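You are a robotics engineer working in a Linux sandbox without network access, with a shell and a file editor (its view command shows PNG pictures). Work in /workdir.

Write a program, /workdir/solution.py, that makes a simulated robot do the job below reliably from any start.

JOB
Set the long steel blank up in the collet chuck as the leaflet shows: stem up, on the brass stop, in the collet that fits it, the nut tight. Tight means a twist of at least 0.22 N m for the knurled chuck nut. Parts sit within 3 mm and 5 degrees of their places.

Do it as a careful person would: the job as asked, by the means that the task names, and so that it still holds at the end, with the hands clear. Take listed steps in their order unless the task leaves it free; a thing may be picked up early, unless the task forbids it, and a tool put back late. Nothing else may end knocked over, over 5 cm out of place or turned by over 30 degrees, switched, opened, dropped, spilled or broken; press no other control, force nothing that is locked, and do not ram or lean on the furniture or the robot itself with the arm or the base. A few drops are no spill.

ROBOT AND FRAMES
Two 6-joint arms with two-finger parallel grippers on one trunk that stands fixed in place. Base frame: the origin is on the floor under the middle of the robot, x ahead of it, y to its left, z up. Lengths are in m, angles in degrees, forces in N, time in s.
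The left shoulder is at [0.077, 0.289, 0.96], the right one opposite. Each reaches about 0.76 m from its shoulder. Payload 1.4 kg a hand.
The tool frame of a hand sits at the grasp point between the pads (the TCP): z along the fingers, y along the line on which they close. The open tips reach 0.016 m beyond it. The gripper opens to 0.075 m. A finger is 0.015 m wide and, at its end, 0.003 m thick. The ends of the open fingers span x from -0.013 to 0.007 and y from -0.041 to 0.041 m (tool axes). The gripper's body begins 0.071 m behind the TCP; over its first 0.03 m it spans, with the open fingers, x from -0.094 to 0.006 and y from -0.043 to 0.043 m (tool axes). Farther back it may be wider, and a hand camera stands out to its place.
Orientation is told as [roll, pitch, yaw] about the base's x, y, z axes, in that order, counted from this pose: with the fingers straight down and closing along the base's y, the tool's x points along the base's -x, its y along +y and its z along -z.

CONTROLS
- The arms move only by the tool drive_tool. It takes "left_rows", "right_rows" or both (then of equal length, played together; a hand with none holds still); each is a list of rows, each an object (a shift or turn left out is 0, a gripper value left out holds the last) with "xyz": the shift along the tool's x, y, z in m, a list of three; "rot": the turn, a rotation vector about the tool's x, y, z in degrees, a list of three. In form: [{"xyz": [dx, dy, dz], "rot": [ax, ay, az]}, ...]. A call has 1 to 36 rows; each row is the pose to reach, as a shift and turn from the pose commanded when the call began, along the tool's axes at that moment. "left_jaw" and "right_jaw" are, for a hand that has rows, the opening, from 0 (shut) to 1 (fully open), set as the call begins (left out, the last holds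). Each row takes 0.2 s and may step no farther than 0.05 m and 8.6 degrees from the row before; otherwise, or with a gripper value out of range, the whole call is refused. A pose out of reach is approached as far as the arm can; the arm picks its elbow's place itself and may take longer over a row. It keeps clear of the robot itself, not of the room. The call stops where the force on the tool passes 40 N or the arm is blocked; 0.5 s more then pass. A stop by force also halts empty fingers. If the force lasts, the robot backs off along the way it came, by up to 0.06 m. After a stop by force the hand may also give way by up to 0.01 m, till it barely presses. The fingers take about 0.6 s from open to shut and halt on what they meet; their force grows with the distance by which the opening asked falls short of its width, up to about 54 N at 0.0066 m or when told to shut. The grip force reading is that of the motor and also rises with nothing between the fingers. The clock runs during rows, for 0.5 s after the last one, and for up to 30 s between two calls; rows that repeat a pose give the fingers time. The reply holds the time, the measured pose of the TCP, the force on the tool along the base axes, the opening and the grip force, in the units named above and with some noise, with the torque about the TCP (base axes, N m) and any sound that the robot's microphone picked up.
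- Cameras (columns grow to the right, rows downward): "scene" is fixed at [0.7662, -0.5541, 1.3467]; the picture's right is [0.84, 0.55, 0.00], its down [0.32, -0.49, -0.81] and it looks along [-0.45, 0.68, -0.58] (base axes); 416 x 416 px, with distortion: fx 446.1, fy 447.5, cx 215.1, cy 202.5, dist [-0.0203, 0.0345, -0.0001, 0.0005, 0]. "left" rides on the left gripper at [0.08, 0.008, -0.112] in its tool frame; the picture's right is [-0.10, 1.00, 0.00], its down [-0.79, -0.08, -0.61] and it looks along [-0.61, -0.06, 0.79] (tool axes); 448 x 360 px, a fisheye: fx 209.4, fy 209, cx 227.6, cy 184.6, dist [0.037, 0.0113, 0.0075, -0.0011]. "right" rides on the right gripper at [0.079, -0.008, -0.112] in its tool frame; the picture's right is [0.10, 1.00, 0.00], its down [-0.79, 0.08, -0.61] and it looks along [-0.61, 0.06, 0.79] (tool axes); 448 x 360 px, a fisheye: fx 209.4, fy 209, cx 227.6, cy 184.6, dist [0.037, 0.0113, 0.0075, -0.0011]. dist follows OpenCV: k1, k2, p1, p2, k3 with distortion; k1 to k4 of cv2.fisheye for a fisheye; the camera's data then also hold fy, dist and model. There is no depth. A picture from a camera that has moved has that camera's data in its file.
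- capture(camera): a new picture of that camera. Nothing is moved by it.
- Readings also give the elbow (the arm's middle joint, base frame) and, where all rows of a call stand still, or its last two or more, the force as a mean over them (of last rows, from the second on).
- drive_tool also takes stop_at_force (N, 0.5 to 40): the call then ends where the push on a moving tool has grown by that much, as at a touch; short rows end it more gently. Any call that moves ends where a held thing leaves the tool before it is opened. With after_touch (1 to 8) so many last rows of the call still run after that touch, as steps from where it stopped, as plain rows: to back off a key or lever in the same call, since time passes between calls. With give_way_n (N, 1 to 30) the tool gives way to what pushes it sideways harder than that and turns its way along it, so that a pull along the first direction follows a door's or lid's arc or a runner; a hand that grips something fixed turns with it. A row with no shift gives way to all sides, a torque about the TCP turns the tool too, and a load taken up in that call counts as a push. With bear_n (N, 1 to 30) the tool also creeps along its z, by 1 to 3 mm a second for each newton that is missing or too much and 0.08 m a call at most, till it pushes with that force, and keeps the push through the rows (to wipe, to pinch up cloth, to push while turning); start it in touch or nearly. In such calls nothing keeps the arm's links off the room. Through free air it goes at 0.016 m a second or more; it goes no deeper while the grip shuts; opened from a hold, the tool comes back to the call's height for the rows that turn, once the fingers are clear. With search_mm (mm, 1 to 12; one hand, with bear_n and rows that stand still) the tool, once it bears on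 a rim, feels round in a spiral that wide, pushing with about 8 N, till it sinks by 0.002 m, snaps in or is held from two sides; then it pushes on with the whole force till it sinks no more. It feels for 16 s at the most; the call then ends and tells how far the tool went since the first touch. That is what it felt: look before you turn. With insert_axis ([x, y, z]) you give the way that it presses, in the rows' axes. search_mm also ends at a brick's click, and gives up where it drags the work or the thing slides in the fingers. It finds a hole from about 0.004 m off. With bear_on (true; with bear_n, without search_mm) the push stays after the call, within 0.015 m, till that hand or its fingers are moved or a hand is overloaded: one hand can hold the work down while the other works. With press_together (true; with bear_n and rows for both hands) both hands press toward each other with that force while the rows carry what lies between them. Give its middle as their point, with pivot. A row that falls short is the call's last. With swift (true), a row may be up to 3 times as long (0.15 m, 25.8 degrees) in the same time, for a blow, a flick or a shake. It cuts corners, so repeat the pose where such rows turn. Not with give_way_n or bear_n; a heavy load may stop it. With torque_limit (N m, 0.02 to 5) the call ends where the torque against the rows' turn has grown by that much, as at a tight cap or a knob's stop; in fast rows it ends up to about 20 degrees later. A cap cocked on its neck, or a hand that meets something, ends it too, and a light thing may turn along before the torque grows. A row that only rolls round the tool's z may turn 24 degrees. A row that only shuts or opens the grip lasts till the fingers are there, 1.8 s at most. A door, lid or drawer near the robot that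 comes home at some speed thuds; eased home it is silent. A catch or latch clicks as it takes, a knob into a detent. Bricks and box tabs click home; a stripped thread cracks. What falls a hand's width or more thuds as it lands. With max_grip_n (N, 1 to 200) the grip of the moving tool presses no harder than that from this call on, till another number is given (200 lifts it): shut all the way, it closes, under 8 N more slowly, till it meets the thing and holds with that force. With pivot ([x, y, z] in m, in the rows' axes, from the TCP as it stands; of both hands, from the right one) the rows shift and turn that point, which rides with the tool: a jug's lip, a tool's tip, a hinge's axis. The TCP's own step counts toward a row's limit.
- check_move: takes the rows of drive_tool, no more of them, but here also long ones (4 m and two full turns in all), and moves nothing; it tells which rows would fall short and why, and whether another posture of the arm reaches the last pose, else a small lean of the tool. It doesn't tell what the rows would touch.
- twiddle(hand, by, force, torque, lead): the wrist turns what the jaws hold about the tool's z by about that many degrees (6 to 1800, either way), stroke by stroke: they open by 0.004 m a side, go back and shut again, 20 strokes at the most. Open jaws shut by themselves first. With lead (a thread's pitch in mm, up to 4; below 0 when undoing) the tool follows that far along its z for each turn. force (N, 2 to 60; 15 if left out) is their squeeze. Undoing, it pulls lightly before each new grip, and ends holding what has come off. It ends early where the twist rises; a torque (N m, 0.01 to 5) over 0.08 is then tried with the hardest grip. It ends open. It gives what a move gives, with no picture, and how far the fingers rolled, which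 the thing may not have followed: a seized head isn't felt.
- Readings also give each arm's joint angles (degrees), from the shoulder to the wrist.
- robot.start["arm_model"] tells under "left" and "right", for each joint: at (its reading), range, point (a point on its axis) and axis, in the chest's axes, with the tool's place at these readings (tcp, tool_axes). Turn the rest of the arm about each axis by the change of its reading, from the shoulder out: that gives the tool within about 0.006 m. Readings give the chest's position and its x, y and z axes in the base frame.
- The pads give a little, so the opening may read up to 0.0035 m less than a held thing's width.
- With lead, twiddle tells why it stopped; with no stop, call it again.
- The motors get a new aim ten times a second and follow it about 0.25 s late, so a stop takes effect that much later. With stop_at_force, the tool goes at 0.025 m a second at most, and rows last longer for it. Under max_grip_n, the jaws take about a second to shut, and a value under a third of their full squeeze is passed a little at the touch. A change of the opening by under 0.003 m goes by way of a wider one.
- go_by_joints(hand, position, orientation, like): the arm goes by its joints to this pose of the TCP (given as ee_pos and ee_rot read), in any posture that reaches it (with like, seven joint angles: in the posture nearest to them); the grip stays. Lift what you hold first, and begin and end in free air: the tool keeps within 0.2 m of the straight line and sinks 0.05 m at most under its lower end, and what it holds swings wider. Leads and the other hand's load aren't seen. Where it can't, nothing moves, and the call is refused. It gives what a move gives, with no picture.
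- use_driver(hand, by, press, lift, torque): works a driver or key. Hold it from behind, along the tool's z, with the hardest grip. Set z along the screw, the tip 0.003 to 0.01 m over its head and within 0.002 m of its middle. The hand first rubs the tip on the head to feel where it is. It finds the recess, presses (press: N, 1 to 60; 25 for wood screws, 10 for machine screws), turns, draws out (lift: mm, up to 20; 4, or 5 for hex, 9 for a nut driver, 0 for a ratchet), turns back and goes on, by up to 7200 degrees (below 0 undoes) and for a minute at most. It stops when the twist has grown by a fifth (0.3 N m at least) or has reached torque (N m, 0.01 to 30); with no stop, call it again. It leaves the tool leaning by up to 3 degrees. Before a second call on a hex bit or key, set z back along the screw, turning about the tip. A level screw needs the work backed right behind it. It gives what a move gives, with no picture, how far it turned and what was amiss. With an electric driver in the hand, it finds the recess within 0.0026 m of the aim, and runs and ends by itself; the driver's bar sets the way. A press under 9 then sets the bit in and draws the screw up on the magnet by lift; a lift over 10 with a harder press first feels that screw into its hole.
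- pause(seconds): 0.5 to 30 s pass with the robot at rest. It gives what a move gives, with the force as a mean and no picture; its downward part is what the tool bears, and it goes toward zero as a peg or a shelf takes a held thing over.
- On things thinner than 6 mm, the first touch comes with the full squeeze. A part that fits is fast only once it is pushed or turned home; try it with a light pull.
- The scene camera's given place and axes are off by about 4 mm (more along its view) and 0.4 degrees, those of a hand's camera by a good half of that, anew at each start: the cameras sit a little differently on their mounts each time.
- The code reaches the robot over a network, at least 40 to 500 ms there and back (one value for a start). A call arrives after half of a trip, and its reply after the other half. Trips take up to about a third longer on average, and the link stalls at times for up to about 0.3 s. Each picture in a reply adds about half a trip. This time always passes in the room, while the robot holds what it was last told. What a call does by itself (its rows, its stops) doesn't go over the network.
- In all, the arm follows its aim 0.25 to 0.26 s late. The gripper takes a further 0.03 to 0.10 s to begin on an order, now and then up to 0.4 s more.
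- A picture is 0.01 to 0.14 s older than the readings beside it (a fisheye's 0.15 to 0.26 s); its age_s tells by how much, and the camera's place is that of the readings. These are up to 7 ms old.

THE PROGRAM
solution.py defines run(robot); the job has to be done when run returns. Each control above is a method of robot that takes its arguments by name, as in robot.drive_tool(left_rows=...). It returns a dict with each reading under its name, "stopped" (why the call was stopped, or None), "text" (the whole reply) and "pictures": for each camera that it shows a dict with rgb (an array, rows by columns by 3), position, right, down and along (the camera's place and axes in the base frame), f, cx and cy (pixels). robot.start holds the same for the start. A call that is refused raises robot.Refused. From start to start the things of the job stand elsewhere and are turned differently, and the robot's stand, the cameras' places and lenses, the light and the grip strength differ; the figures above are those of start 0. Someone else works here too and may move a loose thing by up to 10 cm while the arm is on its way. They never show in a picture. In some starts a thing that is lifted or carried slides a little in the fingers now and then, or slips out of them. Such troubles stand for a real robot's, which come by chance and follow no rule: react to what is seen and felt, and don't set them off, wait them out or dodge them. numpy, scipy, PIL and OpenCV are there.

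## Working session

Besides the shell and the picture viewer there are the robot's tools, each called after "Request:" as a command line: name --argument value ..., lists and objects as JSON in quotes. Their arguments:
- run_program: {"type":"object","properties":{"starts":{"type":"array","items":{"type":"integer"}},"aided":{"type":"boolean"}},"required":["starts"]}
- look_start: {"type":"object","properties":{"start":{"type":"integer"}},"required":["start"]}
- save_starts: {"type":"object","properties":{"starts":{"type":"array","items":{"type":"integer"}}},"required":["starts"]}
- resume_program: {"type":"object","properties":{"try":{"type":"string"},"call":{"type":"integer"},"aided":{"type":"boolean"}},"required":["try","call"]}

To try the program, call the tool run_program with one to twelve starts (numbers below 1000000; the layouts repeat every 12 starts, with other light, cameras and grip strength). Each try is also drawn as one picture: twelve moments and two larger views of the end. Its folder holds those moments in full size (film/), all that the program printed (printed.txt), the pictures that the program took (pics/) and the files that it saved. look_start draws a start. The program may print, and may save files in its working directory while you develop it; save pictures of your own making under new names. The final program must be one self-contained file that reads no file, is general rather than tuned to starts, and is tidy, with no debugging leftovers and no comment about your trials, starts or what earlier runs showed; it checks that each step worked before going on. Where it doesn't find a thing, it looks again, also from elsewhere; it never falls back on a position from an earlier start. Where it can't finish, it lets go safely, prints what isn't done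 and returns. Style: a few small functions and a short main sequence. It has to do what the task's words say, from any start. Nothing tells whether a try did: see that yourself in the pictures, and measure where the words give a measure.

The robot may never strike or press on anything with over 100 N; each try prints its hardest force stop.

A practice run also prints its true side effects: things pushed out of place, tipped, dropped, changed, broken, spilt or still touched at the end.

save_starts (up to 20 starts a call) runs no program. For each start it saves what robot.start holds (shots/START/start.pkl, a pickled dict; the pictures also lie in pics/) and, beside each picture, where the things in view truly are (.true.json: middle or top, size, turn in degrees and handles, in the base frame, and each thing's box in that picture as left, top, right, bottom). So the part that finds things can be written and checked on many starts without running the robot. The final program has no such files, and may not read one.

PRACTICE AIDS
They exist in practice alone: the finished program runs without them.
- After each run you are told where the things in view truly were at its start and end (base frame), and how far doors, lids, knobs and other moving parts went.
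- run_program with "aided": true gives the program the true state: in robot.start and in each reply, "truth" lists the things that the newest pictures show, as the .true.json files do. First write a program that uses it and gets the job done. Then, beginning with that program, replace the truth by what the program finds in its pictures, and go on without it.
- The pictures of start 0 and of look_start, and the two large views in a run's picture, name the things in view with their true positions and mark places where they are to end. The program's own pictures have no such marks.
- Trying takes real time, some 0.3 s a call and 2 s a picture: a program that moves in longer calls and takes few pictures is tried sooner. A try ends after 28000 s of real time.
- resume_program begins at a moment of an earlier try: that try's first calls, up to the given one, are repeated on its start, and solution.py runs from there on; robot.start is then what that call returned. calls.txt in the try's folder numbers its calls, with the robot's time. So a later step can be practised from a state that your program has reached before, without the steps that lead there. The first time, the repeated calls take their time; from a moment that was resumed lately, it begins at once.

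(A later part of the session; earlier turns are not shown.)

View /workdir/v/m.png

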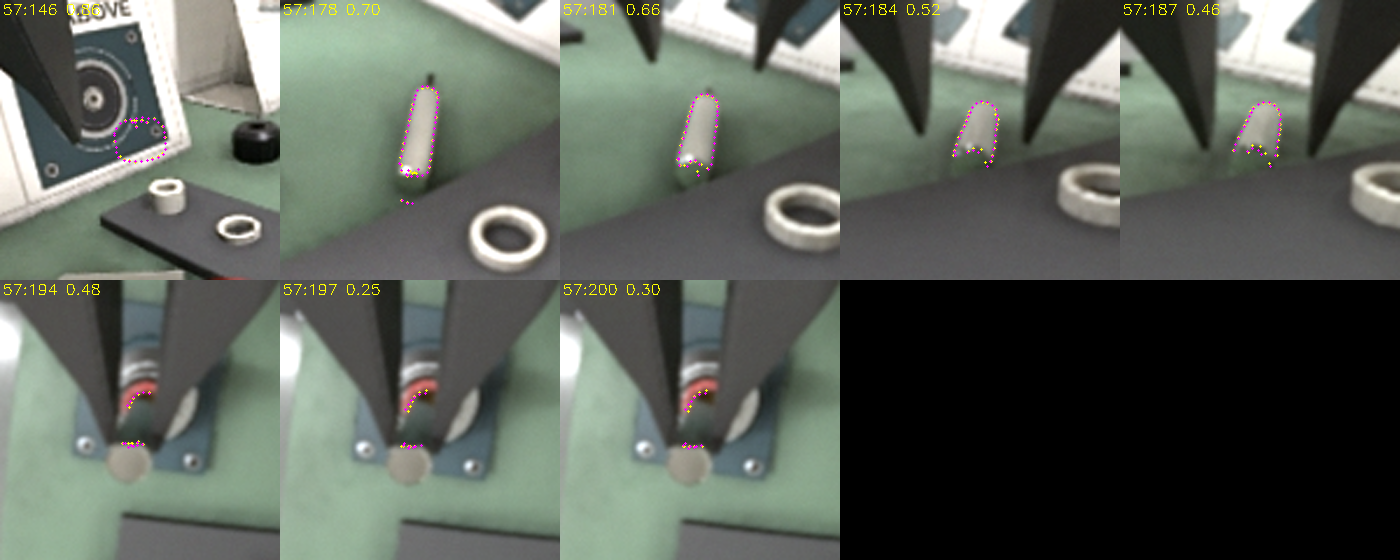

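```bash
cd /workdir && cat dev/p1.py && cat dev/p2.py
```

```text
"""Set the long steel blank up in the collet chuck: brass stop, collet, blank, nut."""
from itertools import product

import cv2
import numpy as np
from numpy.linalg import inv, norm
from scipy.spatial.transform import Rotation

MM, DEG = 0.001, np.pi / 180
X, Y, Z = np.eye(3)
BENCH, BOARD, MOUTH = 0.72, 0.01, 0.076


class Trouble(Exception):
    """A step did not work."""


class Lost(Trouble):
    """A part is no longer where it was."""


# ---------------------------------------------------------------- geometry

def pose(shift=(0, 0, 0), turn=(0, 0, 0)):
    """The 4 x 4 pose with this shift and this rotation vector."""
    frame = np.eye(4)
    frame[:3, :3], frame[:3, 3] = cv2.Rodrigues(np.array(turn, float))[0], shift
    return frame


def rotvec(frame):
    return Rotation.from_matrix(frame[:3, :3]).as_rotvec()


def placed(frame, points):
    return np.asarray(points) @ frame[:3, :3].T + frame[:3, 3]


def unit(vectors):
    return vectors / (norm(vectors, axis=-1, keepdims=True) + 1e-12)


def heading(angle):
    return np.stack([np.cos(angle), np.sin(angle), 0 * angle], -1)


def turned_solid(*profile):
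    """Points on a convex turned shape, given as (radius, height) pairs in mm."""
    return np.concatenate([r * heading(np.arange(0, 360, 7.5) * DEG) + z * Z for r, z in profile]) * MM


DOWN = pose(turn=np.pi * Y)


def hand_pose(point, yaw, lean):
    """Fingers down at the point, leaning forward by `lean` and closing on a level line."""
    return pose(point, yaw * Z) @ pose(turn=-lean * Y) @ DOWN


# ---------------------------------------------------------------- the robot's build

UPPER_ARM, FOREARM, WRIST_DROP, HAND = 0.264, np.array([-0.06, 0, 0.245]), 0.074, np.array([0.044, 0, 0.1663])
STRAIGHT = np.arctan2(-FOREARM[0], FOREARM[2])
JOINT_RANGE = np.array([[-100, -60, 24, -88, -88, -118], [100, 118, 170, 88, 88, 118]]) * DEG
JAW = 0.075
FINGER = np.array([[-57, 1.9, -43.6], [-6.5, 0, 15.5], [5.7, 0, 15.2], [6.1, 2.55, 15.6],
                   [6.1, 7.4, -11.8], [7.5, 25.5, -58.8]]) * MM


def links(sign, q):
    """The frames of the elbow, the wrist and the TCP at these joint angles."""
    elbow = pose([0.06, 0.3 * sign, 0.96], q[0] * Z) @ pose(0.02 * X, q[1] * Y) @ pose(UPPER_ARM * Z, q[2] * Y)
    wrist = elbow @ pose(FOREARM, (q[3] - np.pi) * Y)
    return elbow, wrist, wrist @ pose(-WRIST_DROP * Z, q[4] * X) @ pose(turn=q[5] * Z) @ DOWN @ pose(HAND)


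def joints(sign, tcp):
    """The joint angles for a pose of the TCP; out of reach, the elbow comes out straight."""
    x, y, z = placed(tcp, -HAND) - [0.06, 0.3 * sign, 0.96]
    swing = np.arctan2(y, x)
    rest = pose(turn=-swing * Z) @ tcp @ DOWN
    pitch = np.arctan2(rest[0, 2], rest[2, 2])
    out, up = np.hypot(x, y) - 0.02 + WRIST_DROP * np.sin(pitch), z + WRIST_DROP * np.cos(pitch)
    fore = norm(FOREARM)
    bend = np.arccos(np.clip((out ** 2 + up ** 2 - UPPER_ARM ** 2 - fore ** 2) / (2 * UPPER_ARM * fore), -1, 1))
    shoulder = np.arctan2(out, up) - np.arctan2(fore * np.sin(bend), UPPER_ARM + fore * np.cos(bend))
    elbow = bend + STRAIGHT
    return np.array([swing, shoulder, elbow, pitch + np.pi - shoulder - elbow,
                     -np.arcsin(rest[1, 2]), np.arctan2(rest[1, 0], rest[1, 1])])


def joint_room(q):
    """How far the joints are from their limits; a millimetre of reach that is left counts as a degree."""
    reach = (UPPER_ARM + norm(FOREARM)) * (1 - np.cos((q[2] - STRAIGHT) / 2)) - 0.002
    return min((q - JOINT_RANGE[0]).min(), (JOINT_RANGE[1] - q).min(), reach / MM * DEG)


def body_room(tcp):
    """How far the hand and its camera are from the robot's shoulders and the plate under them."""
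    x, y, z = placed(tcp, [[0.087, 0, -0.121], [-0.01, 0.05, -0.08], [-0.01, -0.05, -0.08], [-0.07, 0, -0.15]]).T
    return np.minimum(np.maximum(x - 0.185, z - 0.925), np.maximum(np.hypot(x - 0.06, abs(y) - 0.3) - 0.085, z - 1.08)).min()


# ---------------------------------------------------------------- estimation

class Belief:
    """A Kalman filter over named quantities: the errors of the arms and the places of things."""

    def __init__(self):
        self.mean, self.cov, self.slots = np.zeros(0), np.zeros((0, 0)), {}

    def __getitem__(self, name):
        return self.mean[self.slots[name]]

    def __contains__(self, name):
        return name in self.slots

    def spread(self, name):
        return self.cov[np.ix_(self.slots[name], self.slots[name])]

    def put(self, name, mean, sigma):
        """Start a quantity afresh."""
        if name not in self:
            self.slots[name] = len(self.mean) + np.arange(len(mean))
            self.mean, self.cov = np.pad(self.mean, (0, len(mean))), np.pad(self.cov, (0, len(mean)))
        self.loosen(name, sigma, keep=0)
        self.mean[self.slots[name]] = mean

    def loosen(self, name, sigma, keep=1):
        """Scale a quantity by `keep` and let it drift by `sigma`."""
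        at, scale = self.slots[name], np.ones(len(self.mean))
        scale[at] = keep
        self.mean, self.cov = self.mean * scale, self.cov * np.outer(scale, scale)
        self.cov[at, at] += np.square(sigma)

    def update(self, names, misfit, trust=1):
        """Take in measurements. misfit() gives a row for each, in sigmas; outliers lose their weight."""
        at = np.concatenate([self.slots[name] for name in names])
        prior = self.mean.copy()
        for tolerance in (60, 20, 8, 4, 3, 3):
            miss, slopes = misfit(), []
            for i in at:
                self.mean[i] += 1e-6
                slopes.append((misfit() - miss) / 1e-6)
                self.mean[i] -= 1e-6
            weight = trust / np.sqrt(1 + (miss ** 2).sum(1, keepdims=True) / tolerance ** 2)
            slope = (slopes * weight).reshape(len(at), -1).T
            spread = self.cov[:, at] @ slope.T
            gain = spread @ inv(slope @ spread[at] + np.eye(miss.size))
            self.mean = prior + gain @ (slope @ (self.mean - prior)[at] - (miss * weight).ravel())
        self.cov = self.cov - gain @ spread.T
        self.cov = (self.cov + self.cov.T) / 2


# ---------------------------------------------------------------- pictures

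BRIGHT, RED, YELLOW, BLUE = np.float32([[0.7, 0.3, 0], [1, -0.7, -0.3], [0.8, 0.2, -1], [-0.8, -0.2, 1]])
ANY_TINT = np.transpose([BRIGHT, RED])


def is_green(r, g, b):
    return (g > 1.08 * r) & (g > 1.08 * b) & (g > 30)


def is_teal(r, g, b):
    return (b > 1.17 * r) & (g > 1.1 * r) & (b > 0.98 * g) & (b < 1.35 * g)


def is_white(r, g, b):
    return (r > 115) & (g < 1.08 * r)


def is_steel(r, g, b):
    return (r > 75) & (g < 1.08 * r) & (b > 0.8 * r)


def is_brass(r, g, b):
    return (r > 1.4 * b) & (g > 1.4 * b) & (g > 0.65 * r)


def is_red(r, g, b):
    return (r > 1.12 * g) & (r - g > 3.5 * (g - b)) & (r > 1.15 * b) & (r > 60)


def is_black(r, g, b):
    return (r < 64) & (g < 60) & (g < 1.12 * r + 5)


def is_grey(r, g, b):
    return (r < 115) & (g < 1.06 * r) & (b < 1.25 * r)


def is_plastic(r, g, b):
    return (r > 1.6 * g) & (g > 1.4 * b) | (b > 1.8 * r) & (b > 1.4 * g)


class View:
    """A picture, balanced on the green of the bench, and the way from places to its pixels."""

    def __init__(self, picture, arm=None):
        self.lens, self.arm = picture, arm
        self.given = np.eye(4)
        self.given[:3] = np.transpose([picture[key] for key in ("right", "down", "along", "position")])
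        rgb = np.float32(picture["rgb"])
        r, g, b = cv2.split(cv2.blur(rgb, (5, 5)) + 4)
        bench = rgb[(g * g > 1.25 * r * b) & (g > 35)]
        self.rgb = rgb * np.float32([95, 112, 95]) / np.median(bench, 0) if len(bench) > 500 else rgb
        self.open = cv2.erode(np.uint8(r + g + b > 18), np.ones((3, 3)), borderValue=0)
        if arm:
            self.q, self.width = arm.q, arm.width
            self.open = cv2.circle(self.open * 0, (round(picture["cx"]), round(picture["cy"])), 238, 1, -1)
            for piece in arm.pieces():
                corners = cv2.convexHull(np.int32(self.pixels(piece, arm.mount()).round()))
                cv2.fillConvexPoly(self.open, corners, 0)
            self.open = cv2.erode(self.open, np.ones((3, 3)), borderValue=0)

    def hand(self):
        return self.arm.tcp(self.q)

    def camera(self):
        return self.hand() @ self.arm.mount() if self.arm else self.given

    def pixels(self, points, camera=None):
        x, y, z = np.moveaxis(placed(inv(self.camera() if camera is None else camera), points), -1, 0)
        lens, radius = self.lens, np.hypot(x, y) + 1e-9
        fisheye = lens.get("model") == "fisheye"
        ideal = np.arctan2(radius, z) if fisheye else radius / np.maximum(z, 0.01)
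        terms = enumerate(lens.get("dist", [])[:4 if fisheye else 2], 1)
        scale = ideal * (1 + sum(k * ideal ** (2 * n) for n, k in terms)) / radius
        return np.stack([lens["cx"] + lens["f"] * x * scale, lens["cy"] + lens.get("fy", lens["f"]) * y * scale], -1)

    def at(self, pixels):
        """The colours at an array of pixels; NaN where the camera sees nothing or its own hand."""
        table = np.resize(np.float32(pixels), (pixels.size // 512 + 1, 256, 2))
        colours = cv2.remap(self.rgb, table, None, cv2.INTER_CUBIC)
        colours[cv2.remap(self.open, table, None, cv2.INTER_NEAREST) == 0] = np.nan
        return np.resize(colours, (*pixels.shape[:-1], 3))

    def tone(self, tint, pixels, floor=20):
        """How much of a tint there is at these pixels; with a low floor, shade only adds a constant."""
        return np.log((np.maximum(self.at(pixels), 0) + floor) / (80 + floor)) @ tint * (80 + floor)

    def colours(self, points):
        return np.moveaxis(self.at(self.pixels(points)) + 4, -1, 0)

    def shows(self, test, points):
        return test(*self.colours(points))


def grid(centre, half, step):
    ticks = np.arange(-round(half / step), round(half / step) + 1) * step
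    return centre + ticks[:, None, None] * X + ticks[None, :, None] * Y


def share(mask, inner, outer, step):
    """For each cell of a grid, the share of the ring round it in which the mask holds."""
    radius = norm(grid(0, outer, step), axis=2)
    ring = np.float32((radius >= inner) & (radius <= outer))
    return cv2.filter2D(np.float32(mask), -1, ring / ring.sum(), borderType=cv2.BORDER_CONSTANT)


def summit(before, top, after):
    """Where the parabola through three evenly spaced values has its top."""
    return np.clip(0.5 * (before - after) / np.minimum(before - 2 * top + after, -1e-6), -1, 1)


# name: tint, inner and outer radius, darkness of the middle, height
RINGS = {"chuck": (BRIGHT, 2.0 * MM, 4.9 * MM, 0.9, BENCH + 12.5 * MM),
         "yellow ring": (YELLOW, 5 * MM, 10.7 * MM, 0, BENCH + 46.3 * MM),
         "blue ring": (BLUE, 4 * MM, 10.7 * MM, 0, BENCH + 46.3 * MM),
         "collet seat": (BRIGHT, 10.2 * MM, 13.7 * MM, 0, BENCH + 17.7 * MM),
         "stop seat": (BRIGHT, 8.5 * MM, 12.2 * MM, 0, BENCH + 14.9 * MM)}
BOLTS = np.array([[-41, -32.5, 0], [41, -32.5, 0], [41, 32.5, 0], [-41, 32.5, 0]]) * MM


def ring_matches(view, name, centre, reach, step=0.5 * MM):
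    """Where, near a place, the view shows a level ring of this kind: (likeness, place), the best first."""
    tint, inner, outer, dark, height = RINGS[name]
    radius = norm(grid(0, outer + 2.5 * MM, step), axis=2)
    disc = np.float32(radius <= outer + 2.2 * MM)
    ring = np.float32((1 + dark) * np.tanh((radius - inner) / (0.9 * MM)) - np.tanh((radius - outer) / (0.9 * MM)))
    ring = (ring - np.average(ring, weights=disc)) * disc
    places = grid(np.r_[centre[:2], height], reach + outer + 2.5 * MM, step)
    patch = view.tone(tint, view.pixels(places))
    hidden, patch = np.float32(np.isnan(patch)), np.nan_to_num(patch)
    fit, total, squares, hidden = (cv2.matchTemplate(a, b, cv2.TM_CCORR) for a, b in
                                   ((patch, ring), (patch, disc), (patch ** 2, disc), (hidden, disc)))
    like = fit / norm(ring) / np.sqrt(abs(squares - total ** 2 / disc.sum()) + 25 * disc.sum())
    peaks = (like == cv2.dilate(like, np.ones((7, 7)))) & (like > 0.6) & (hidden < 0.5)
    found = [(like[i, j], places[i + len(disc) // 2, j + len(disc) // 2]
              + step * (summit(*like[i - 1:i + 2, j]) * X + summit(*like[i, j - 1:j + 2]) * Y))
             for i, j in np.argwhere(peaks[1:-1, 1:-1]) + 1]
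    return sorted(found, key=lambda match: -match[0])


def steepest(image, pixels, normals, reach):
    """The steepest fall of an image along each normal, or of a colour image the steepest change: place, steepness."""
    steps = np.arange(-reach - 1.5, reach + 1.51, 0.5)
    profile = image(pixels[:, None] + steps[:, None] * normals[:, None])
    fall = profile[:, :-4] + profile[:, 1:-3] - profile[:, 3:-1] - profile[:, 4:]
    fall = (fall if fall.ndim == 2 else norm(fall, axis=2)) / 3
    rows, best = np.arange(len(fall)), np.nan_to_num(fall[:, 1:-1]).argmax(1) + 1
    offset = steps[best + 2] + 0.5 * summit(fall[rows, best - 1], fall[rows, best], fall[rows, best + 1])
    return pixels + np.nan_to_num(offset)[:, None] * normals, np.where(abs(offset) < reach, fall[rows, best], 0)


# ---------------------------------------------------------------- arms

OUT_OF_REACH = "out of reach"


def row_count(move, shift, turn):
    return int(max(norm(move[:3, 3]) / shift, norm(rotvec(move)) / turn)) + 1


class Arm:
    """An arm. Its poses are the true ones: the readings, corrected by the errors learnt from pictures."""

    PLAY = np.array([0.07, 0.06, 0.06, 0.1, 0.1, 0.12]) * DEG
    BACKLASH = 0.127 * DEG

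    def __init__(self, robot, belief, side):
        self.robot, self.belief, self.side, self.sign = robot, belief, side, 1 if side == "left" else -1
        self.shoulder = np.array([0.06, 0.3 * self.sign, 0.96])
        self.errors = [side + kind for kind in (" offsets", " sag", " play", " mount", " shoulder")]
        sigmas = (np.array([1.2, 1.8, 1.5, 2.5, 2.5, 2.5]) * DEG, np.full(3, 0.2 * DEG), self.PLAY,
                  np.array([2.2, 1.5, 2.4, 3, 3, 3]) * MM, np.array([6, 6, 2]) * MM)
        for name, sigma in zip(self.errors, sigmas):
            belief.put(name, 0 * sigma, sigma)
        self.q = self.shortfall = np.zeros(6)
        self.note(robot.start)
        self.given_mount = inv(self.reading) @ View(robot.start["pictures"][side]).given
        self.seen_at, self.sightings, self.calibrated, self.held = self.q, 0, False, None

    def note(self, reply, swings=()):
        """Keep the readings of a reply. The first joint trails its motor, which came by way of `swings`."""
        turn = Rotation.from_euler("xyz", reply[self.side + "_ee_rot"], degrees=True).as_rotvec()
        self.reading = pose(reply[self.side + "_ee_pos"], turn) @ DOWN
        q, swing = joints(self.sign, self.reading), self.q[0]
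        for motor in [motor for motor in swings if abs(motor - q[0]) > 0.5 * DEG] + [q[0]]:
            swing = np.clip(swing, motor - self.BACKLASH, motor + self.BACKLASH)
< truncated lines 343-441 >
...rd) @ way[-1] for back in (0, 0.004, 0.008, 0.013, 0.021) if back < lift]
            raised = max(tries, key=lambda raised: round(min(self.room(raised) / DEG, 7)))
            way.append(raised if self.room(raised) > min(self.room(tcp) - DEG, 5 * DEG) else way[-1])
        return way[::2]

    def view(self):
        """A new picture from this hand, at rest."""
        self.note(self.robot.pause(seconds=0.5))
        self.check_grip()
        keep = np.exp(-abs(self.q - self.seen_at).max() / (30 * DEG) - 0.06)
        self.belief.loosen(self.errors[2], self.PLAY * np.sqrt(1 - keep ** 2), keep)
        self.seen_at = self.q
        return View(self.robot.capture(camera=self.side)["pictures"][self.side], self)


# ---------------------------------------------------------------- the bench

class Bench:
    """What is known of the bench: its landmarks, the parts and what stands in the way."""

    def __init__(self, robot):
        self.robot, self.belief = robot, Belief()
        self.arms = [Arm(robot, self.belief, side) for side in ("left", "right")]
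        self.views, self.posts, self.loose = [], {}, make_parts(self.belief)
        self.arm, self.leaflet = self.arms[0], None

    def chuck(self, height):
        return np.r_[self.belief["chuck"][:2], BENCH + height]

    def landmarks(self):
        marks = [("chuck", bolt) for bolt in placed(pose(self.chuck(0), self.belief["chuck"][2] * Z), BOLTS)]
        marks += [(name, self.belief[name]) for name in list(RINGS)[1:] if name in self.belief]
        return [(name, np.r_[place[:2], RINGS[name][-1]]) for name, place in marks]

    def register(self, view, seen):
        """Correct the arm and the landmarks by the places at which a view shows landmarks {index: place}."""
        pixels = view.pixels(list(seen.values()))
        names = [self.landmarks()[i][0] for i in seen]
        view.arm.sightings += len(seen)
        sigma = np.array([[0.2 if name == "chuck" else 0.5 if "seat" in name else 0.3] for name in names])
        self.belief.update(view.arm.errors + sorted(set(names)), lambda: (
            view.pixels(np.array([place for _, place in self.landmarks()])[list(seen)]) - pixels) / sigma)

    def look(self, arm):
        """Take a picture from a hand and learn from the landmarks in it where the hand is."""
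        view, matches = arm.view(), []
        reach = 0.008 if arm.calibrated else 0.012 if arm.sightings else 0.04
        for i, (name, place) in enumerate(self.landmarks()):
            sight = view.camera()[:3, 3] - place
            if sight[2] > (0.6 if "seat" in name else 0.35) * norm(sight):
                matches += [(i, found, found - place) for _, found in ring_matches(view, name, place, reach)[:1]]
        alike = [{i: found for i, found, shift in matches if norm(shift - common) < 0.012} for _, _, common in matches]
        seen = max(alike, key=len, default={})
        if len(seen) > (0 if arm.sightings else 2):
            self.register(view, seen)
        self.views.append(view)
        return view

    def vacant(self, places):
        """Which of these places are before the leaflet and not taken by something that stands there."""
        vacant = placed(inv(self.leaflet), places)[..., 0] < 0.008
        for x, y, radius, top in sum(self.posts.values(), []):
            vacant &= (norm(places[..., :2] - [x, y], axis=-1) > radius + 0.004) | (top < BENCH + 0.02)
        return vacant

    def clearance(self, spheres, but=()):
        """The least distance of these spheres from the bench and what stands on it."""
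        centres, radii = spheres[:, :3], spheres[:, 3]
        gaps = [centres[:, 2] - BENCH + np.where(radii > 0.011, -0.008, 0.015)]
        if self.leaflet is not None:
            gaps.append(-placed(inv(self.leaflet), centres)[:, 0] - 0.008 * (radii > 0.011))
        parts = {part.name: part.posts() for part in self.loose if part.anchor is not None and not part.holder}
        for name, posts in {**self.posts, **parts}.items():
            for x, y, radius, top in posts if name not in but else ():
                beside, above = np.hypot(centres[:, 0] - x, centres[:, 1] - y) - radius, centres[:, 2] - top
                gaps.append(np.where(np.minimum(beside, above) > 0, np.hypot(beside, above), np.maximum(beside, above)))
        return (np.min(gaps, 0) - radii).min()


def route(bench, arm, goal, width):
    """The way to a goal, up, across and down, that keeps clear of things with the least lift."""
    options, ascents = [], (arm.ascent(arm.tcp()), arm.ascent(goal))
    for height, fold in [(height, 0) for height in np.arange(0.04, 0.29, 0.04)] + [(0.12, 20), (0.2, 20)]:
        up, down = (way[:1] + [tcp for tcp in way[1:] if tcp[2, 3] < BENCH + height] for way in ascents)
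        ends = arm.readings_at(up[-1]), arm.readings_at(down[-1])
        count = int((abs(ends[1] - ends[0]).sum() / DEG + 3 * fold) / 7.5) + 2
        across = np.linspace(*ends, count) + np.outer(np.sin(np.linspace(0, np.pi, count)), [0, -fold, fold, 0, 0, 0]) * DEG
        way = up[1:] + [arm.tcp(q) for q in across[1:-1]] + down[::-1]
        gaps = np.array([min(bench.clearance(arm.spheres(tcp, max(width, arm.width))), 4 * body_room(tcp)) for tcp in way])
        options.append(((np.maximum(0, 1 - gaps / 0.04) ** 4).sum() + height / 5 + fold / 400, way))
    return min(options, key=lambda option: option[0])[1]


def travel(bench, arm, goal, width=None):
    """Take a hand to a goal through free air; from where the arm falls short, the way is planned anew."""
    for _ in range(4):
        way, stopped = route(bench, arm, goal, width or 0), ""
        for first in range(0, len(way), 17):
            stopped = stopped or arm.drive(way[first:first + 17], width if first == 0 else None)
        if stopped != OUT_OF_REACH:
            break
    if stopped:
        raise Trouble(f"the arm was stopped on its way ({stopped})")


def park(bench, arm):
    travel(bench, arm, hand_pose([0.19, 0.4 * arm.sign, 1.0], 20 * DEG * arm.sign, 0))


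def strain(bench, arm, tcp, width, but=(), roomy=0.02, slack=0):
    """How awkward a pose is: 0 with room to spare, infinite out of reach or in collision."""
    room = arm.room(tcp)
    gap = bench.clearance(arm.spheres(tcp, width), but) + slack if room > 0 else -1
    return np.inf if gap < 0 else max(0, 1 - room / (12 * DEG)) ** 2 + 3 * max(0, 1 - gap / roomy) ** 2


def vantage(bench, arm, point, yaw, lean, back=0.12):
    """A pose from which the hand looks at a point, as near to this yaw and lean as it can."""
    def cost(option):
        return strain(bench, arm, option[1], JAW, roomy=0.06) + option[0]

    options = [(abs(a) / 40 + abs(b * DEG - lean) / (20 * DEG), hand_pose(point, yaw + a * DEG, b * DEG) @ pose(-back * Z))
               for a in range(-90, 91, 15) for b in range(0, 51, 10)]
    best = min(options, key=cost)
    return best[1] if cost(best) < np.inf else None


# ---------------------------------------------------------------- finding things

def chuck_candidates(views):
    """Places that look like the chuck's teal plate on the green bench, the likeliest first."""
    step = 4 * MM
    places, score = grid([0.45, 0, BENCH + 0.012], 0.64, step)[85:-75], 0
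    for view in views:
        sight = view.camera()[:3, 3] - places
        teal = view.shows(is_teal, places) & (sight[..., 2] > 0.5 * norm(sight, axis=2))
        like = share(teal, 0.02, 0.046, step) * (1 - share(teal, 0.062, 0.08, step)) ** 4
        like *= share(view.shows(is_green, places), 0.06, 0.08, step)
        score = score + (0.5 * cv2.dilate(like, np.ones((15, 15))) + 0.1 * like if view.arm else like)
    for _ in range(4):
        best = places[np.unravel_index(score.argmax(), score.shape)]
        if score.max() > 0.15:
            yield best
        score[norm(places - best, axis=2) < 0.09] = 0


def find_leaflet(views, chuck):
    """The frame of the leaflet's face, x pointing into it; its foot runs along the bench's front edge."""
    depths, best = np.arange(-0.16, 0.34, 0.003), (0.5, None)
    for angle in np.arange(-80, 81) * DEG:
        places = np.r_[chuck[:2], BENCH + 0.002] + depths[:, None, None] * heading(angle)
        places = places + np.arange(-0.2, 0.25, 0.01)[:, None] * heading(angle - np.pi / 2)
        green, white = (np.array([view.shows(test, places) for view in views]) for test in (is_green, is_white))
        foot = (green[:, :-4] & white[:, 4:]).any(0).mean(1) * (depths[2:-2] > 0.12)
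        front = (~green[:, :-4] & green[:, 4:]).any(0).mean(1) * (depths[2:-2] < -0.04)
        foot = np.convolve(foot, [0.3, 0.4, 0.3], "same")
        if foot.max() + front.max() / 2 > best[0]:
            best = foot.max() + front.max() / 2, pose(places[foot.argmax() + 2, 20], angle * Z)
    return None if best[1] is None else best[1] @ pose(turn=20 * DEG * Y)


def find_bolts(view, near):
    """The turn of the chuck's plate and the places of its bolts {index: place}, if the view shows three."""
    found = ring_matches(view, "chuck", near, 0.1, 0.6 * MM)[:14]
    best = (0, None)
    for a, b in ((a, b) for _, a in found for _, b in found if abs(norm(a - b) - 2 * BOLTS[1, 0]) < 0.01):
        turn = np.arctan2(*(b - a)[1::-1])
        corners = placed(pose(a, turn * Z), (BOLTS - BOLTS[0]) * norm(a - b) / (2 * BOLTS[1, 0]))
        bolts = {i: match for i in range(4) for match in found[::-1] if norm(match[1] - corners[i]) < 0.007}
        score = sum(like for like, _ in bolts.values())
        if len(bolts) > 2 and score > best[0] and view.shows(is_teal, grid(corners.mean(0), 0.04, 0.004)).mean() > 0.1:
            best = score, (turn, {i: bolts[i][1] for i in bolts})
    return best[1]


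def fit_mount(arm, views):
    """Learn where the camera sits from the outline of the open fingers."""
    light = cv2.GaussianBlur(np.mean([view.rgb @ BRIGHT for view in views], 0), (0, 0), 0.7)
    sides = np.diff(FINGER, axis=0)
    spots = np.r_[np.linspace(0.35, 0.95, 8), 1.3, 1.6, 2.4, 2.5, 2.6, np.linspace(3.15, 3.85, 6), np.linspace(4.1, 4.7, 8)]
    along = sides[spots.astype(int)]
    points = FINGER[spots.astype(int)] + along * (spots % 1)[:, None] + JAW / 2 * Y
    points, along = np.r_[points, points * [1, -1, 1]], np.r_[along, along * [-1, 1, -1]]

    def pixels(shift=0):
        return views[0].pixels(points + shift * along, arm.mount())

    for reach, sigma in ((9, 4), (4, 2), (2, 0.4)):
        normals = unit(pixels(0.01) - pixels()) @ [[0, -1], [1, 0]]
        image = -np.log(light + 10) if reach > 2 else -light
        found, _ = steepest(lambda at: cv2.remap(image, np.float32(at), None, cv2.INTER_CUBIC), pixels(), normals, reach)
        arm.belief.update(arm.errors[3:], lambda: ((pixels() - found) * normals).sum(1, keepdims=True) / sigma)


def bearing(arm, point):
    return np.arctan2(point[1] - 0.3 * arm.sign, point[0] - 0.06)


def sight_chuck(bench, arm, near):
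    """Look for the chuck's bolts near a place; if they are there, tie this arm to them."""
    for turn, lean, aside in ((0, 0, 0.03), (40, 0, 0.03), (-40, 0, 0.03), (0, 10, -0.02)):
        point = near + aside * heading(bearing(arm, near))
        goal = vantage(bench, arm, point, bearing(arm, near) + turn * DEG, lean * DEG, 0.14)
        if goal is None:
            continue
        travel(bench, arm, goal, JAW)
        view = arm.view()
        found = find_bolts(view, near)
        if found:
            bench.belief.put("chuck", np.r_[near[:2], found[0]], [0.015, 0.015, 0.2])
            bench.register(view, found[1])
            bench.views.append(view)
            return True
    return False


def find_rings(bench):
    """Take the coloured rings and the empty seats on the grey boards as further landmarks."""
    def is_new(view, place):
        board = np.r_[place[:2], BENCH + BOARD] + turned_solid((24, 0))
        return view.shows(is_grey, board).mean() > 0.4 and all(norm(place - mark) > 0.03 for _, mark in bench.landmarks())

    for name in [name for name in list(RINGS)[1:] if name not in bench.belief]:
        found = [(like, place) for view in bench.views[-3:]
                 for like, place in ring_matches(view, name, bench.chuck(0), 0.26, 1.3 * MM)[:4] if like > 0.75 and is_new(view, place)]
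        votes = [sum(like for like, other in found if norm(other - place) < 0.005) for _, place in found]
        if max(votes, default=0) > 1.6:
            bench.belief.put(name, found[np.argmax(votes)][1][:2], 0.005)


def calibrate(bench, arm):
    """Look at the chuck and its surroundings from several sides, to learn the errors of an arm."""
    for turn, lean, aside in ((35, 0, 0), (70, 0, 0.04), (40, 20, 0.08), (0, 35, 0), (-35, 15, 0.06), (-70, 0, 0), (0, 15, 0.08)):
        yaw = bearing(arm, bench.chuck(0)) + arm.sign * turn * DEG
        goal = vantage(bench, arm, bench.chuck(0.012) + aside * heading(yaw), yaw, lean * DEG, 0.13)
        if goal is not None:
            travel(bench, arm, goal, JAW)
            bench.look(arm)
            find_rings(bench)
    fit_mount(arm, [view for view in bench.views if view.arm is arm])
    arm.calibrated = arm.sightings > 10


def find_posts(bench):
    """Upright cylinders (x, y, radius, top) round the chuck, the spare collets and the hose parts."""
    places = grid(bench.chuck(0.035), 0.42, 0.006)
    plastic = sum(view.shows(is_plastic, places) for view in bench.views)
    seen = sum(view.shows(lambda r, g, b: r == r, places) for view in bench.views)
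    hoses = []
    for place in places[(plastic > 0.7 * seen) & (seen > 1) & (placed(inv(bench.leaflet), places)[..., 0] < -0.01)]:
        if all(norm(place[:2] - post[:2]) > 0.01 for post in hoses):
            hoses.append((*place[:2], 0.012, BENCH + 0.068))
    marks = [(x, y, 0.014, z) for _, (x, y, z) in bench.landmarks()]
    if "collet seat" in bench.belief and "blue ring" in bench.belief:
        marks.append((*2 * bench.belief["collet seat"] - bench.belief["blue ring"], 0.014, BENCH + 0.046))
    return {"hoses": hoses, "marks": marks,
            "chuck": [(*bench.chuck(0)[:2], radius, BENCH + top) for radius, top in ((0.031, 0.032), (0.023, 0.052))],
            "nose": [(*bench.chuck(0)[:2], 0.015, BENCH + MOUTH)]}


def survey(bench):
    views = [View(bench.robot.start["pictures"][arm.side], arm) for arm in bench.arms]
    for arm in bench.arms:
        park(bench, arm)
    scene = View(bench.robot.capture(camera="scene")["pictures"]["scene"])
    for near in chuck_candidates(views + [scene]):
        if bench.leaflet is None:
            bench.leaflet = find_leaflet([scene], near)
        arm = bench.arm = bench.arms[0 if near[1] > -0.02 else 1]
        bench.posts["all"] = [(*near[:2], 0.5, BENCH + 0.1)]
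        if sight_chuck(bench, arm, near):
            calibrate(bench, arm)
            bench.posts = find_posts(bench)
            for part in bench.loose:
                locate(bench, bench.views, part, 0.3)
            return
        park(bench, arm)
    raise Trouble("the chuck was not found")
```

```bash
cd /workdir && cat dev/p3.py
```

```text
# ---------------------------------------------------------------- the parts

def margins(x, y, z, roll, pitch):
    """How far a part may be shifted (mm) and tilted (degrees) about the place where it is gripped."""
    return np.array([x * MM, y * MM, z * MM, roll * DEG, pitch * DEG, 1e-6])


LOOSE = margins(4, 4, 4, 8, 8)


class Patch:
    """A turned piece of a part: its colour, the share of it that has this colour, and what it is seen on."""

    def __init__(self, colour, fill, ground, radius, low, high):
        self.colour, self.fill, self.ground, self.middle = colour, fill, ground, (low + high) / 2 * MM * Z
        circle = heading(np.arange(12) * 30 * DEG)
        heights = np.interp(circle[:, :1], [-0.7, 0.7], [low, high]) * Z
        self.probes = np.r_[0.7 * radius * circle + 0.85 * heights + 0.15 * heights.mean(0),
                            (radius + 5) * circle + heights + 3 * circle[:, :1] * Z] * MM

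    def likeness(self, views, places, axis):
        """For each of these places of the part's foot, how much the views look like the piece, alone on its ground."""
        total, weight = 0, 0.2 * len(views) ** 0.5
        for view in views:
            sight = places - view.camera()[:3, 3]
            side = unit(np.cross(axis, sight))
            axes = np.stack([np.cross(axis, side) * np.sign(sight @ axis)[:, None], side, axis + 0 * side], 1)
            colours = view.colours(places[:, None] + self.probes @ axes)
            seen, same, ground = (mask.reshape(-1, 2, 12).mean(2).T for mask in
                                  (np.isfinite(colours[0]), self.colour(*colours), self.ground(*colours)))
            (inside, outside), ground = same / (seen + 1e-3), ground[1] / (seen[1] + 1e-3)
            like = np.minimum(inside / self.fill, 1) * (1 - outside) ** 2 * np.minimum(0.45 + ground, 1)
            total, weight = total + like * seen.prod(0), weight + seen.prod(0)
        return total / weight


class Outline:
    """The outline of a convex turned piece of a part, at which a tint falls off."""

    def __init__(self, tint, *profile):
        self.tint, self.solid = tint, turned_solid(*profile)

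    def marks(self, view, frame):
        """Points of the part along the outline in a view, and the outward normals in the picture."""
        pixels = view.pixels(placed(frame, self.solid))
        hull = cv2.convexHull(np.float32(pixels), returnPoints=False)[:, 0]
        hull = np.r_[hull, hull[0]]
        sides = np.diff(pixels[hull], axis=0)
        run = np.r_[0, np.cumsum(norm(sides, axis=1))]
        spots = np.arange(0.01, run[-1], 2.5)
        points = np.transpose([np.interp(spots, run, column) for column in self.solid[hull].T])
        return points, unit(sides[np.searchsorted(run, spots) - 1] @ [[0, -1], [1, 0]])

    def contrast(self, view, pixels, normals):
        fall = view.tone(self.tint, pixels - normals) - view.tone(self.tint, pixels + normals)
        return np.clip(np.nan_to_num(fall if fall.ndim == 2 else norm(fall, axis=2)) / 25, -0.3, 1 / self.tint.ndim)


class Band(Outline):
    """A painted band round a part; its two edges show where it faces the camera."""

    def marks(self, view, frame):
        first, second = self.solid.reshape(2, -1, 3)
        face = unit(np.cross(np.cross(Z, first), second - first))
        shown = (face * unit(placed(inv(frame), view.camera()[:3, 3]) - first)).sum(1) > 0.3
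        points, across = np.r_[first[shown], second[shown]], np.r_[second[shown], first[shown]]
        here, onward, beyond = (view.pixels(placed(frame, at)) for at in (points, points + np.cross(Z, points) / 99, across))
        normals = unit(onward - here) @ [[0, -1], [1, 0]]
        return points, normals * np.sign(((here - beyond) * normals).sum(1, keepdims=True))


class Part:
    """A turned part. Its frame lies at its foot, z along its axis. Sizes (mm) are its radius, its length and where it is
    gripped; heights those of its foot where it stands, meets the chuck, is let go and sits; looks the tilts at which it
    can rest, each with the patches that it then shows, the usual one first."""

    def __init__(self, belief, name, sizes, heights, looks, outlines, sleeve=None):
        self.belief, self.name, self.looks, self.outlines, self.sleeve = belief, name, looks, outlines, sleeve
        self.radius, self.length, self.grip = np.multiply(sizes, MM)
        self.stand, self.rim, self.drop, self.seat = np.multiply(heights, MM)
        self.rim_spheres = turned_solid((sizes[0] - 3, 3), (sizes[0] - 3, sizes[1] / 3))[::8]
        self.anchor, self.holder, self.fallen, self.sleeved = None, None, False, False
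        belief.put(name + " swell", np.zeros(3), 0.5)

    def put(self, frame, doubt, holder=None, sleeved=False):
        """Take the part to be at this pose, within these margins."""
        self.anchor, self.holder, self.sleeved = inv(holder.tcp()) @ frame if holder else frame, holder, sleeved
        self.belief.put(self.name, np.zeros(6), doubt)

    def conform(self, sigma):
        """If the part is where it was put, within these margins, hold it to that; tell whether it is."""
        off = self.belief[self.name]
        doubt = self.belief.spread(self.name) + np.diag(sigma ** 2 + margins(0.7, 0.7, 0.7, 1.5, 1.5) ** 2)
        log('  conform', self.name, round(off @ inv(doubt) @ off, 1), (off[:5] / [MM, MM, MM, DEG, DEG]).round(1))
        if off @ inv(doubt) @ off > 16:
            return False
        self.belief.update([self.name], lambda: (self.belief[self.name] / sigma)[:, None] / 10, trust=10)
        return True

    def rests_flat(self):
        """Hold the part to the level on which it was found; heights are less sure far from the chuck."""
        level = 1 + (norm(self.foot()[:2] - self.belief["chuck"][:2]) / 0.11) ** 2
        return self.conform(margins(level, 99, 99, 99, 1) if is_lying(self.frame()) else margins(99, 99, level, 0.5, 0.5))

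    def frame(self):
        frame = self.anchor @ pose(self.grip * Z) @ pose(*self.belief[self.name].reshape(2, 3)) @ pose(-self.grip * Z)
        return self.holder.tcp() @ frame if self.holder else frame

    def foot(self):
        return self.frame()[:3, 3]

    def waist(self):
        """The point of its axis at which it is gripped."""
        return placed(self.frame(), self.grip * Z)

    def likeness(self, view):
        """How well a view shows the part's colour where the part is taken to be."""
        frame = self.frame()
        patch = min(self.looks, key=lambda look: abs(np.cos(look[0] * DEG) - frame[2, 2]))[1]
        return patch.likeness([view], frame[None, :3, 3], frame[:3, 2])[0]

    def posts(self):
        frame = self.frame()
        spine = placed(frame, np.linspace(0, self.length * Z, 6)[0 if frame[2, 2] < 0.9 else 5:])
        return [(x, y, self.radius, z + self.radius * norm(frame[:2, 2])) for x, y, z in spine]

    def attitudes(self, tilt, level):
        """Its poses when it rests with this tilt at this height over the bench. The stop's two ends are alike."""
        height = {0: self.grip, 180: self.length - self.grip}.get(tilt, self.radius)
        turns = [0] if tilt % 180 == 0 else range(90, 270, 15) if self.name == "stop" else range(0, 360, 15)
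        return [pose((BENCH + level + height) * Z, turn * DEG * Z) @ pose(turn=tilt * DEG * Y) @ pose(-self.grip * Z)
                for turn in turns]


def is_lying(frame):
    return abs(frame[2, 2]) < 0.7


def make_parts(belief):
    brass, black = Patch(is_brass, 0.9, is_green, 8, 0, 30), Patch(is_black, 0.85, is_green, 21, 0, 24)
    head, band = Patch(is_red, 0.35, is_green, 12.8, 26, 36), Patch(is_red, 0.3, is_green, 18, 27.5, 27.5)
    cone, shank = Patch(is_steel, 0.6, is_green, 10, 0, 22), Patch(is_steel, 0.6, is_green, 6, 0, 60)
    stem = Patch(is_black, 0.3, lambda r, g, b: g > 55, 2.1, 66, 85)
    tail, sleeve = Patch(is_steel, 0.7, is_green, 10.3, 0, 0), Patch(is_white, 0.55, is_grey, 10.5, 0, 15)
    return [Part(belief, "stop", (8.3, 30, 23), (0, 76, 66, 20), [(0, brass), (90, brass)],
                 [Outline(YELLOW, (6.8, 0), (7.8, 1), (7.8, 28.5), (6.4, 29.8))]),
            Part(belief, "collet", (13, 36, 30), (0, 76, 56, 50), [(0, head), (82, head, cone), (180, tail, band)],
                 [Band(RED, (10.25, 35.8), (7.55, 35.8)), Band(RED, (12.3, 25.7), (12.8, 29.5)),
                  Outline(ANY_TINT, (8.35, 0), (12.8, 29), (10.1, 35.8))]),
            Part(belief, "blank", (6, 85, 49), (10, 86, 54, 50), [(0, stem, sleeve), (0, stem), (90, stem, shank)],
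                 [Outline(-BRIGHT, (2.1, 66.5), (2.1, 83.6)), Outline(ANY_TINT, (5, 0), (5.8, 1), (5.8, 61.8), (2.1, 66.5))],
                 [sleeve, Outline(BRIGHT, (11, 0.5), (11, 14.5))]),
            Part(belief, "nut", (21, 26, 15), (0, 93, 70, 68), [(0, black), (90, black), (180, black)],
                 [Outline(-BRIGHT, (20.9, 0), (20.9, 20), (16.5, 25.3)), Outline(ANY_TINT, (7.1, 25.3))])]


def spot(bench, views, part, level, tilt, *patches):
    """Where views of the work place look most like a part that rests at this level with this tilt: (likeness, frame)."""
    centre, attitudes = bench.chuck(0) + 0.08 * bench.leaflet[:3, 0], part.attitudes(tilt, level)
    places = grid(np.r_[centre[:2], placed(attitudes[0], patches[0].middle)[2]], 0.36, 2 * MM)
    votes = sum(cv2.dilate(np.uint8(patches[0].colour(*colours)), np.ones((11, 11))) - 0.5 * np.isfinite(colours[0])
                for colours in (view.colours(places) for view in views))
    places = places[votes > 0][bench.vacant(places[votes > 0])]
    if not len(places):
        return
    feet = [places - attitude[:3, :3] @ patches[0].middle for attitude in attitudes]
    like = np.prod([[patch.likeness(views, at, attitude[:3, 2]) for at, attitude in zip(feet, attitudes)]
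                    for patch in patches], 0) ** (1 / len(patches))
    for _ in range(2):
        turn, best = np.unravel_index(like.argmax(), like.shape)
        distance = norm(places - places[best], axis=1)
        peak = (distance < 0.007) & (like[turn] >= 0.9 * like.max())
        yield like.max(), pose(feet[turn][peak].mean(0), rotvec(attitudes[turn]))
        like[:, distance < 0.03] = 0


GUESSES = np.random.default_rng(0).normal(size=(1000, 6))


def snap(view, part, outlines):
    """The likely change of a part's pose at which its outlines meet the most contrast in a view."""
    frame, camera, best = part.frame(), view.camera(), np.zeros((1, 6))
    marks = [outline.marks(view, frame) for outline in outlines]
    root = np.linalg.cholesky(part.belief.spread(part.name) + np.diag([1, 1, 1, 0, 0, 0]) * MM ** 2)
    for spread in (1.2, 0.4, 0.15):
        guesses = np.r_[best, np.resize(best, GUESSES.shape) + spread * GUESSES]
        shift, turn = np.split((guesses @ root.T)[:, None], 2, axis=2)
        score = -0.005 * (guesses ** 2).sum(1) * sum(len(points) for points, _ in marks)
        for outline, (points, normals) in zip(outlines, marks):
            moved = placed(frame, points + shift + np.cross(turn, points - part.grip * Z))
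            score += outline.contrast(view, view.pixels(moved, camera), normals).sum(1)
        best = guesses[np.argsort(-score)[:5]]
    return root @ best[0]


def fit(view, part, hidden=-1):
    """Fit a part's outlines, above a hidden length, to a view; tell the share of them found there, or 0 if it is small."""
    belief, swell = part.belief, part.name + " swell"
    outlines = part.outlines + part.sleeve[1:] if part.sleeved else part.outlines
    belief.loosen(swell, 0.22, keep=0.9)
    belief.loosen(part.name, margins(0.5, 0.5, 0.5, 0.1, 0.1))
    prior = belief.mean.copy(), belief.cov
    belief.mean[belief.slots[part.name]] += snap(view, part, outlines)
    for reach in (2.5, 2):
        rows, in_sight = [], []
        for n, outline in enumerate(outlines):
            points, normals = outline.marks(view, part.frame())
            points, normals = points[points[:, 2] > hidden], normals[points[:, 2] > hidden]
            pixels = view.pixels(placed(part.frame(), points))
            found, steep = steepest(lambda at: view.tone(outline.tint, at, 200), pixels, normals, reach)
            rows.append(np.c_[points, normals, found, np.full(len(found), n)][steep > 5])
            in_sight += list(np.isfinite(view.at(pixels)[:, 0]))
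        points, normals, found, which = np.split(np.concatenate(rows), [3, 5, 7], axis=1)
        belief.mean, belief.cov = prior[0].copy(), prior[1]
        if len(points) < 12 or np.mean(in_sight) < (0.3 if part.holder else 0.6):
            return 0

        def misfit():
            miss = (view.pixels(placed(part.frame(), points)) - found) * normals
            return (miss.sum(1, keepdims=True) + belief[swell][which.astype(int)]) / 0.3

        belief.update([part.name, swell], misfit, trust=0.3)
    share = (abs(misfit()) < 2.5).sum() / sum(in_sight)
    note_fit(view, part, found, points, share, misfit(), which)
    if share < 0.4:
        belief.mean, belief.cov = prior
    return share * (share >= 0.4)


def fit_views(views, part, frame, again=True):
    """Fit a part that rests at about this pose to several views; tell how well they show it there."""
    part.put(frame, LOOSE)
    if part.sleeve and frame[2, 2] > 0.9 and part.sleeve[0].likeness(views, frame[None, :3, 3], Z)[0] > 0.25:
        part.put(frame, margins(4, 4, 4, 1.5, 1.5), sleeved=True)
    shares = [fit(view, part) for view in sorted(views, key=lambda view: norm((view.camera() - frame)[:3, 3]))]
    flat = again and part.rests_flat()
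    log('fit_views', part.name, np.array(shares), flat)
    if again and not flat and part.fallen:
        return fit_views(views, part, part.frame(), again=False)
    part.belief.loosen(part.name, margins(3, 3, 2, 0.3, 0.3) if flat and not is_lying(frame) else margins(3, 3, 3, 4, 4))
    return np.mean(sorted(shares)[-3:]) * (1 if flat else 0.85)


def locate(bench, views, part, least):
    """Search the whole work place for a part: (score, frame) of the best find, which is kept if it scores enough."""
    before, sleeved = part.anchor if part.anchor is None else part.frame(), part.sleeved
    rests = product((0, BOARD), part.looks) if part.fallen else [(part.stand, part.looks[0])]
    spotted = sorted((find for level, look in rests for find in spot(bench, views, part, level, *look)), key=lambda find: -find[0])
    for like, f in spotted[:6]: log('spot', part.name, round(like, 2), placed(f, part.length / 2 * Z).round(4) * 1000, f[:3, 2])
    fitted = [(like ** 0.5 * fit_views(views, part, frame), frame) for like, frame in spotted if like > max(0.2, spotted[0][0] / 2)]
    score, frame = max([(0, before)] + fitted, key=lambda find: find[0])
    if score > least:
        fit_views(views, part, frame)
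    elif fitted:
        part.put(before, LOOSE, sleeved=sleeved)
    log('locate', part.name, round(score, 2), *([] if part.anchor is None else [placed(part.frame(), part.length / 2 * Z).round(4) * 1000, part.frame()[:3, 2]]), tr(part.name))
    return score, frame


def look_round(bench, point):
    """Views of a place on the bench from several sides, by the hand that is best placed for it."""
    point = np.r_[point[:2], BENCH + 0.02]
    arm = min(bench.arms, key=lambda arm: abs(point[1] - 0.3 * arm.sign) - 0.2 * arm.calibrated - 0.2 * (arm is bench.arm))
    use(bench, arm)
    views = [bench.look(arm)]
    for turn, lean in ((-35, 15), (0, 5), (35, 15)):
        goals = (vantage(bench, arm, point, bearing(arm, point) + turn * DEG, lean * DEG, back) for back in (0.14, 0.2, 0.27))
        goal = next((goal for goal in goals if goal is not None), None)
        if goal is not None:
            travel(bench, arm, goal, JAW)
            views.append(bench.look(arm))
    return views


def hunt(bench, part):
    """Look for a part where it last was, then all over the work place. A doubtful find gets a closer look."""
    last = [] if part.anchor is None else [part.waist()]
    for point in last + [bench.chuck(0) + bench.leaflet[:3, :2] @ shift for shift in ((0.08, 0), (0.1, -0.15), (0.08, 0.12))]:
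        for least in (0.5, 0.33):
            views = look_round(bench, point)
            score, frame = locate(bench, views, part, least)
            if score > least:
                for other in [other for other in bench.loose if other is not part]:
                    locate(bench, views, other, 0.6)
                return
            part.fallen = True
            if score < 0.15:
                break
            point = placed(frame, part.length / 2 * Z)
    raise Trouble(f"the {part.name} was not found")
```

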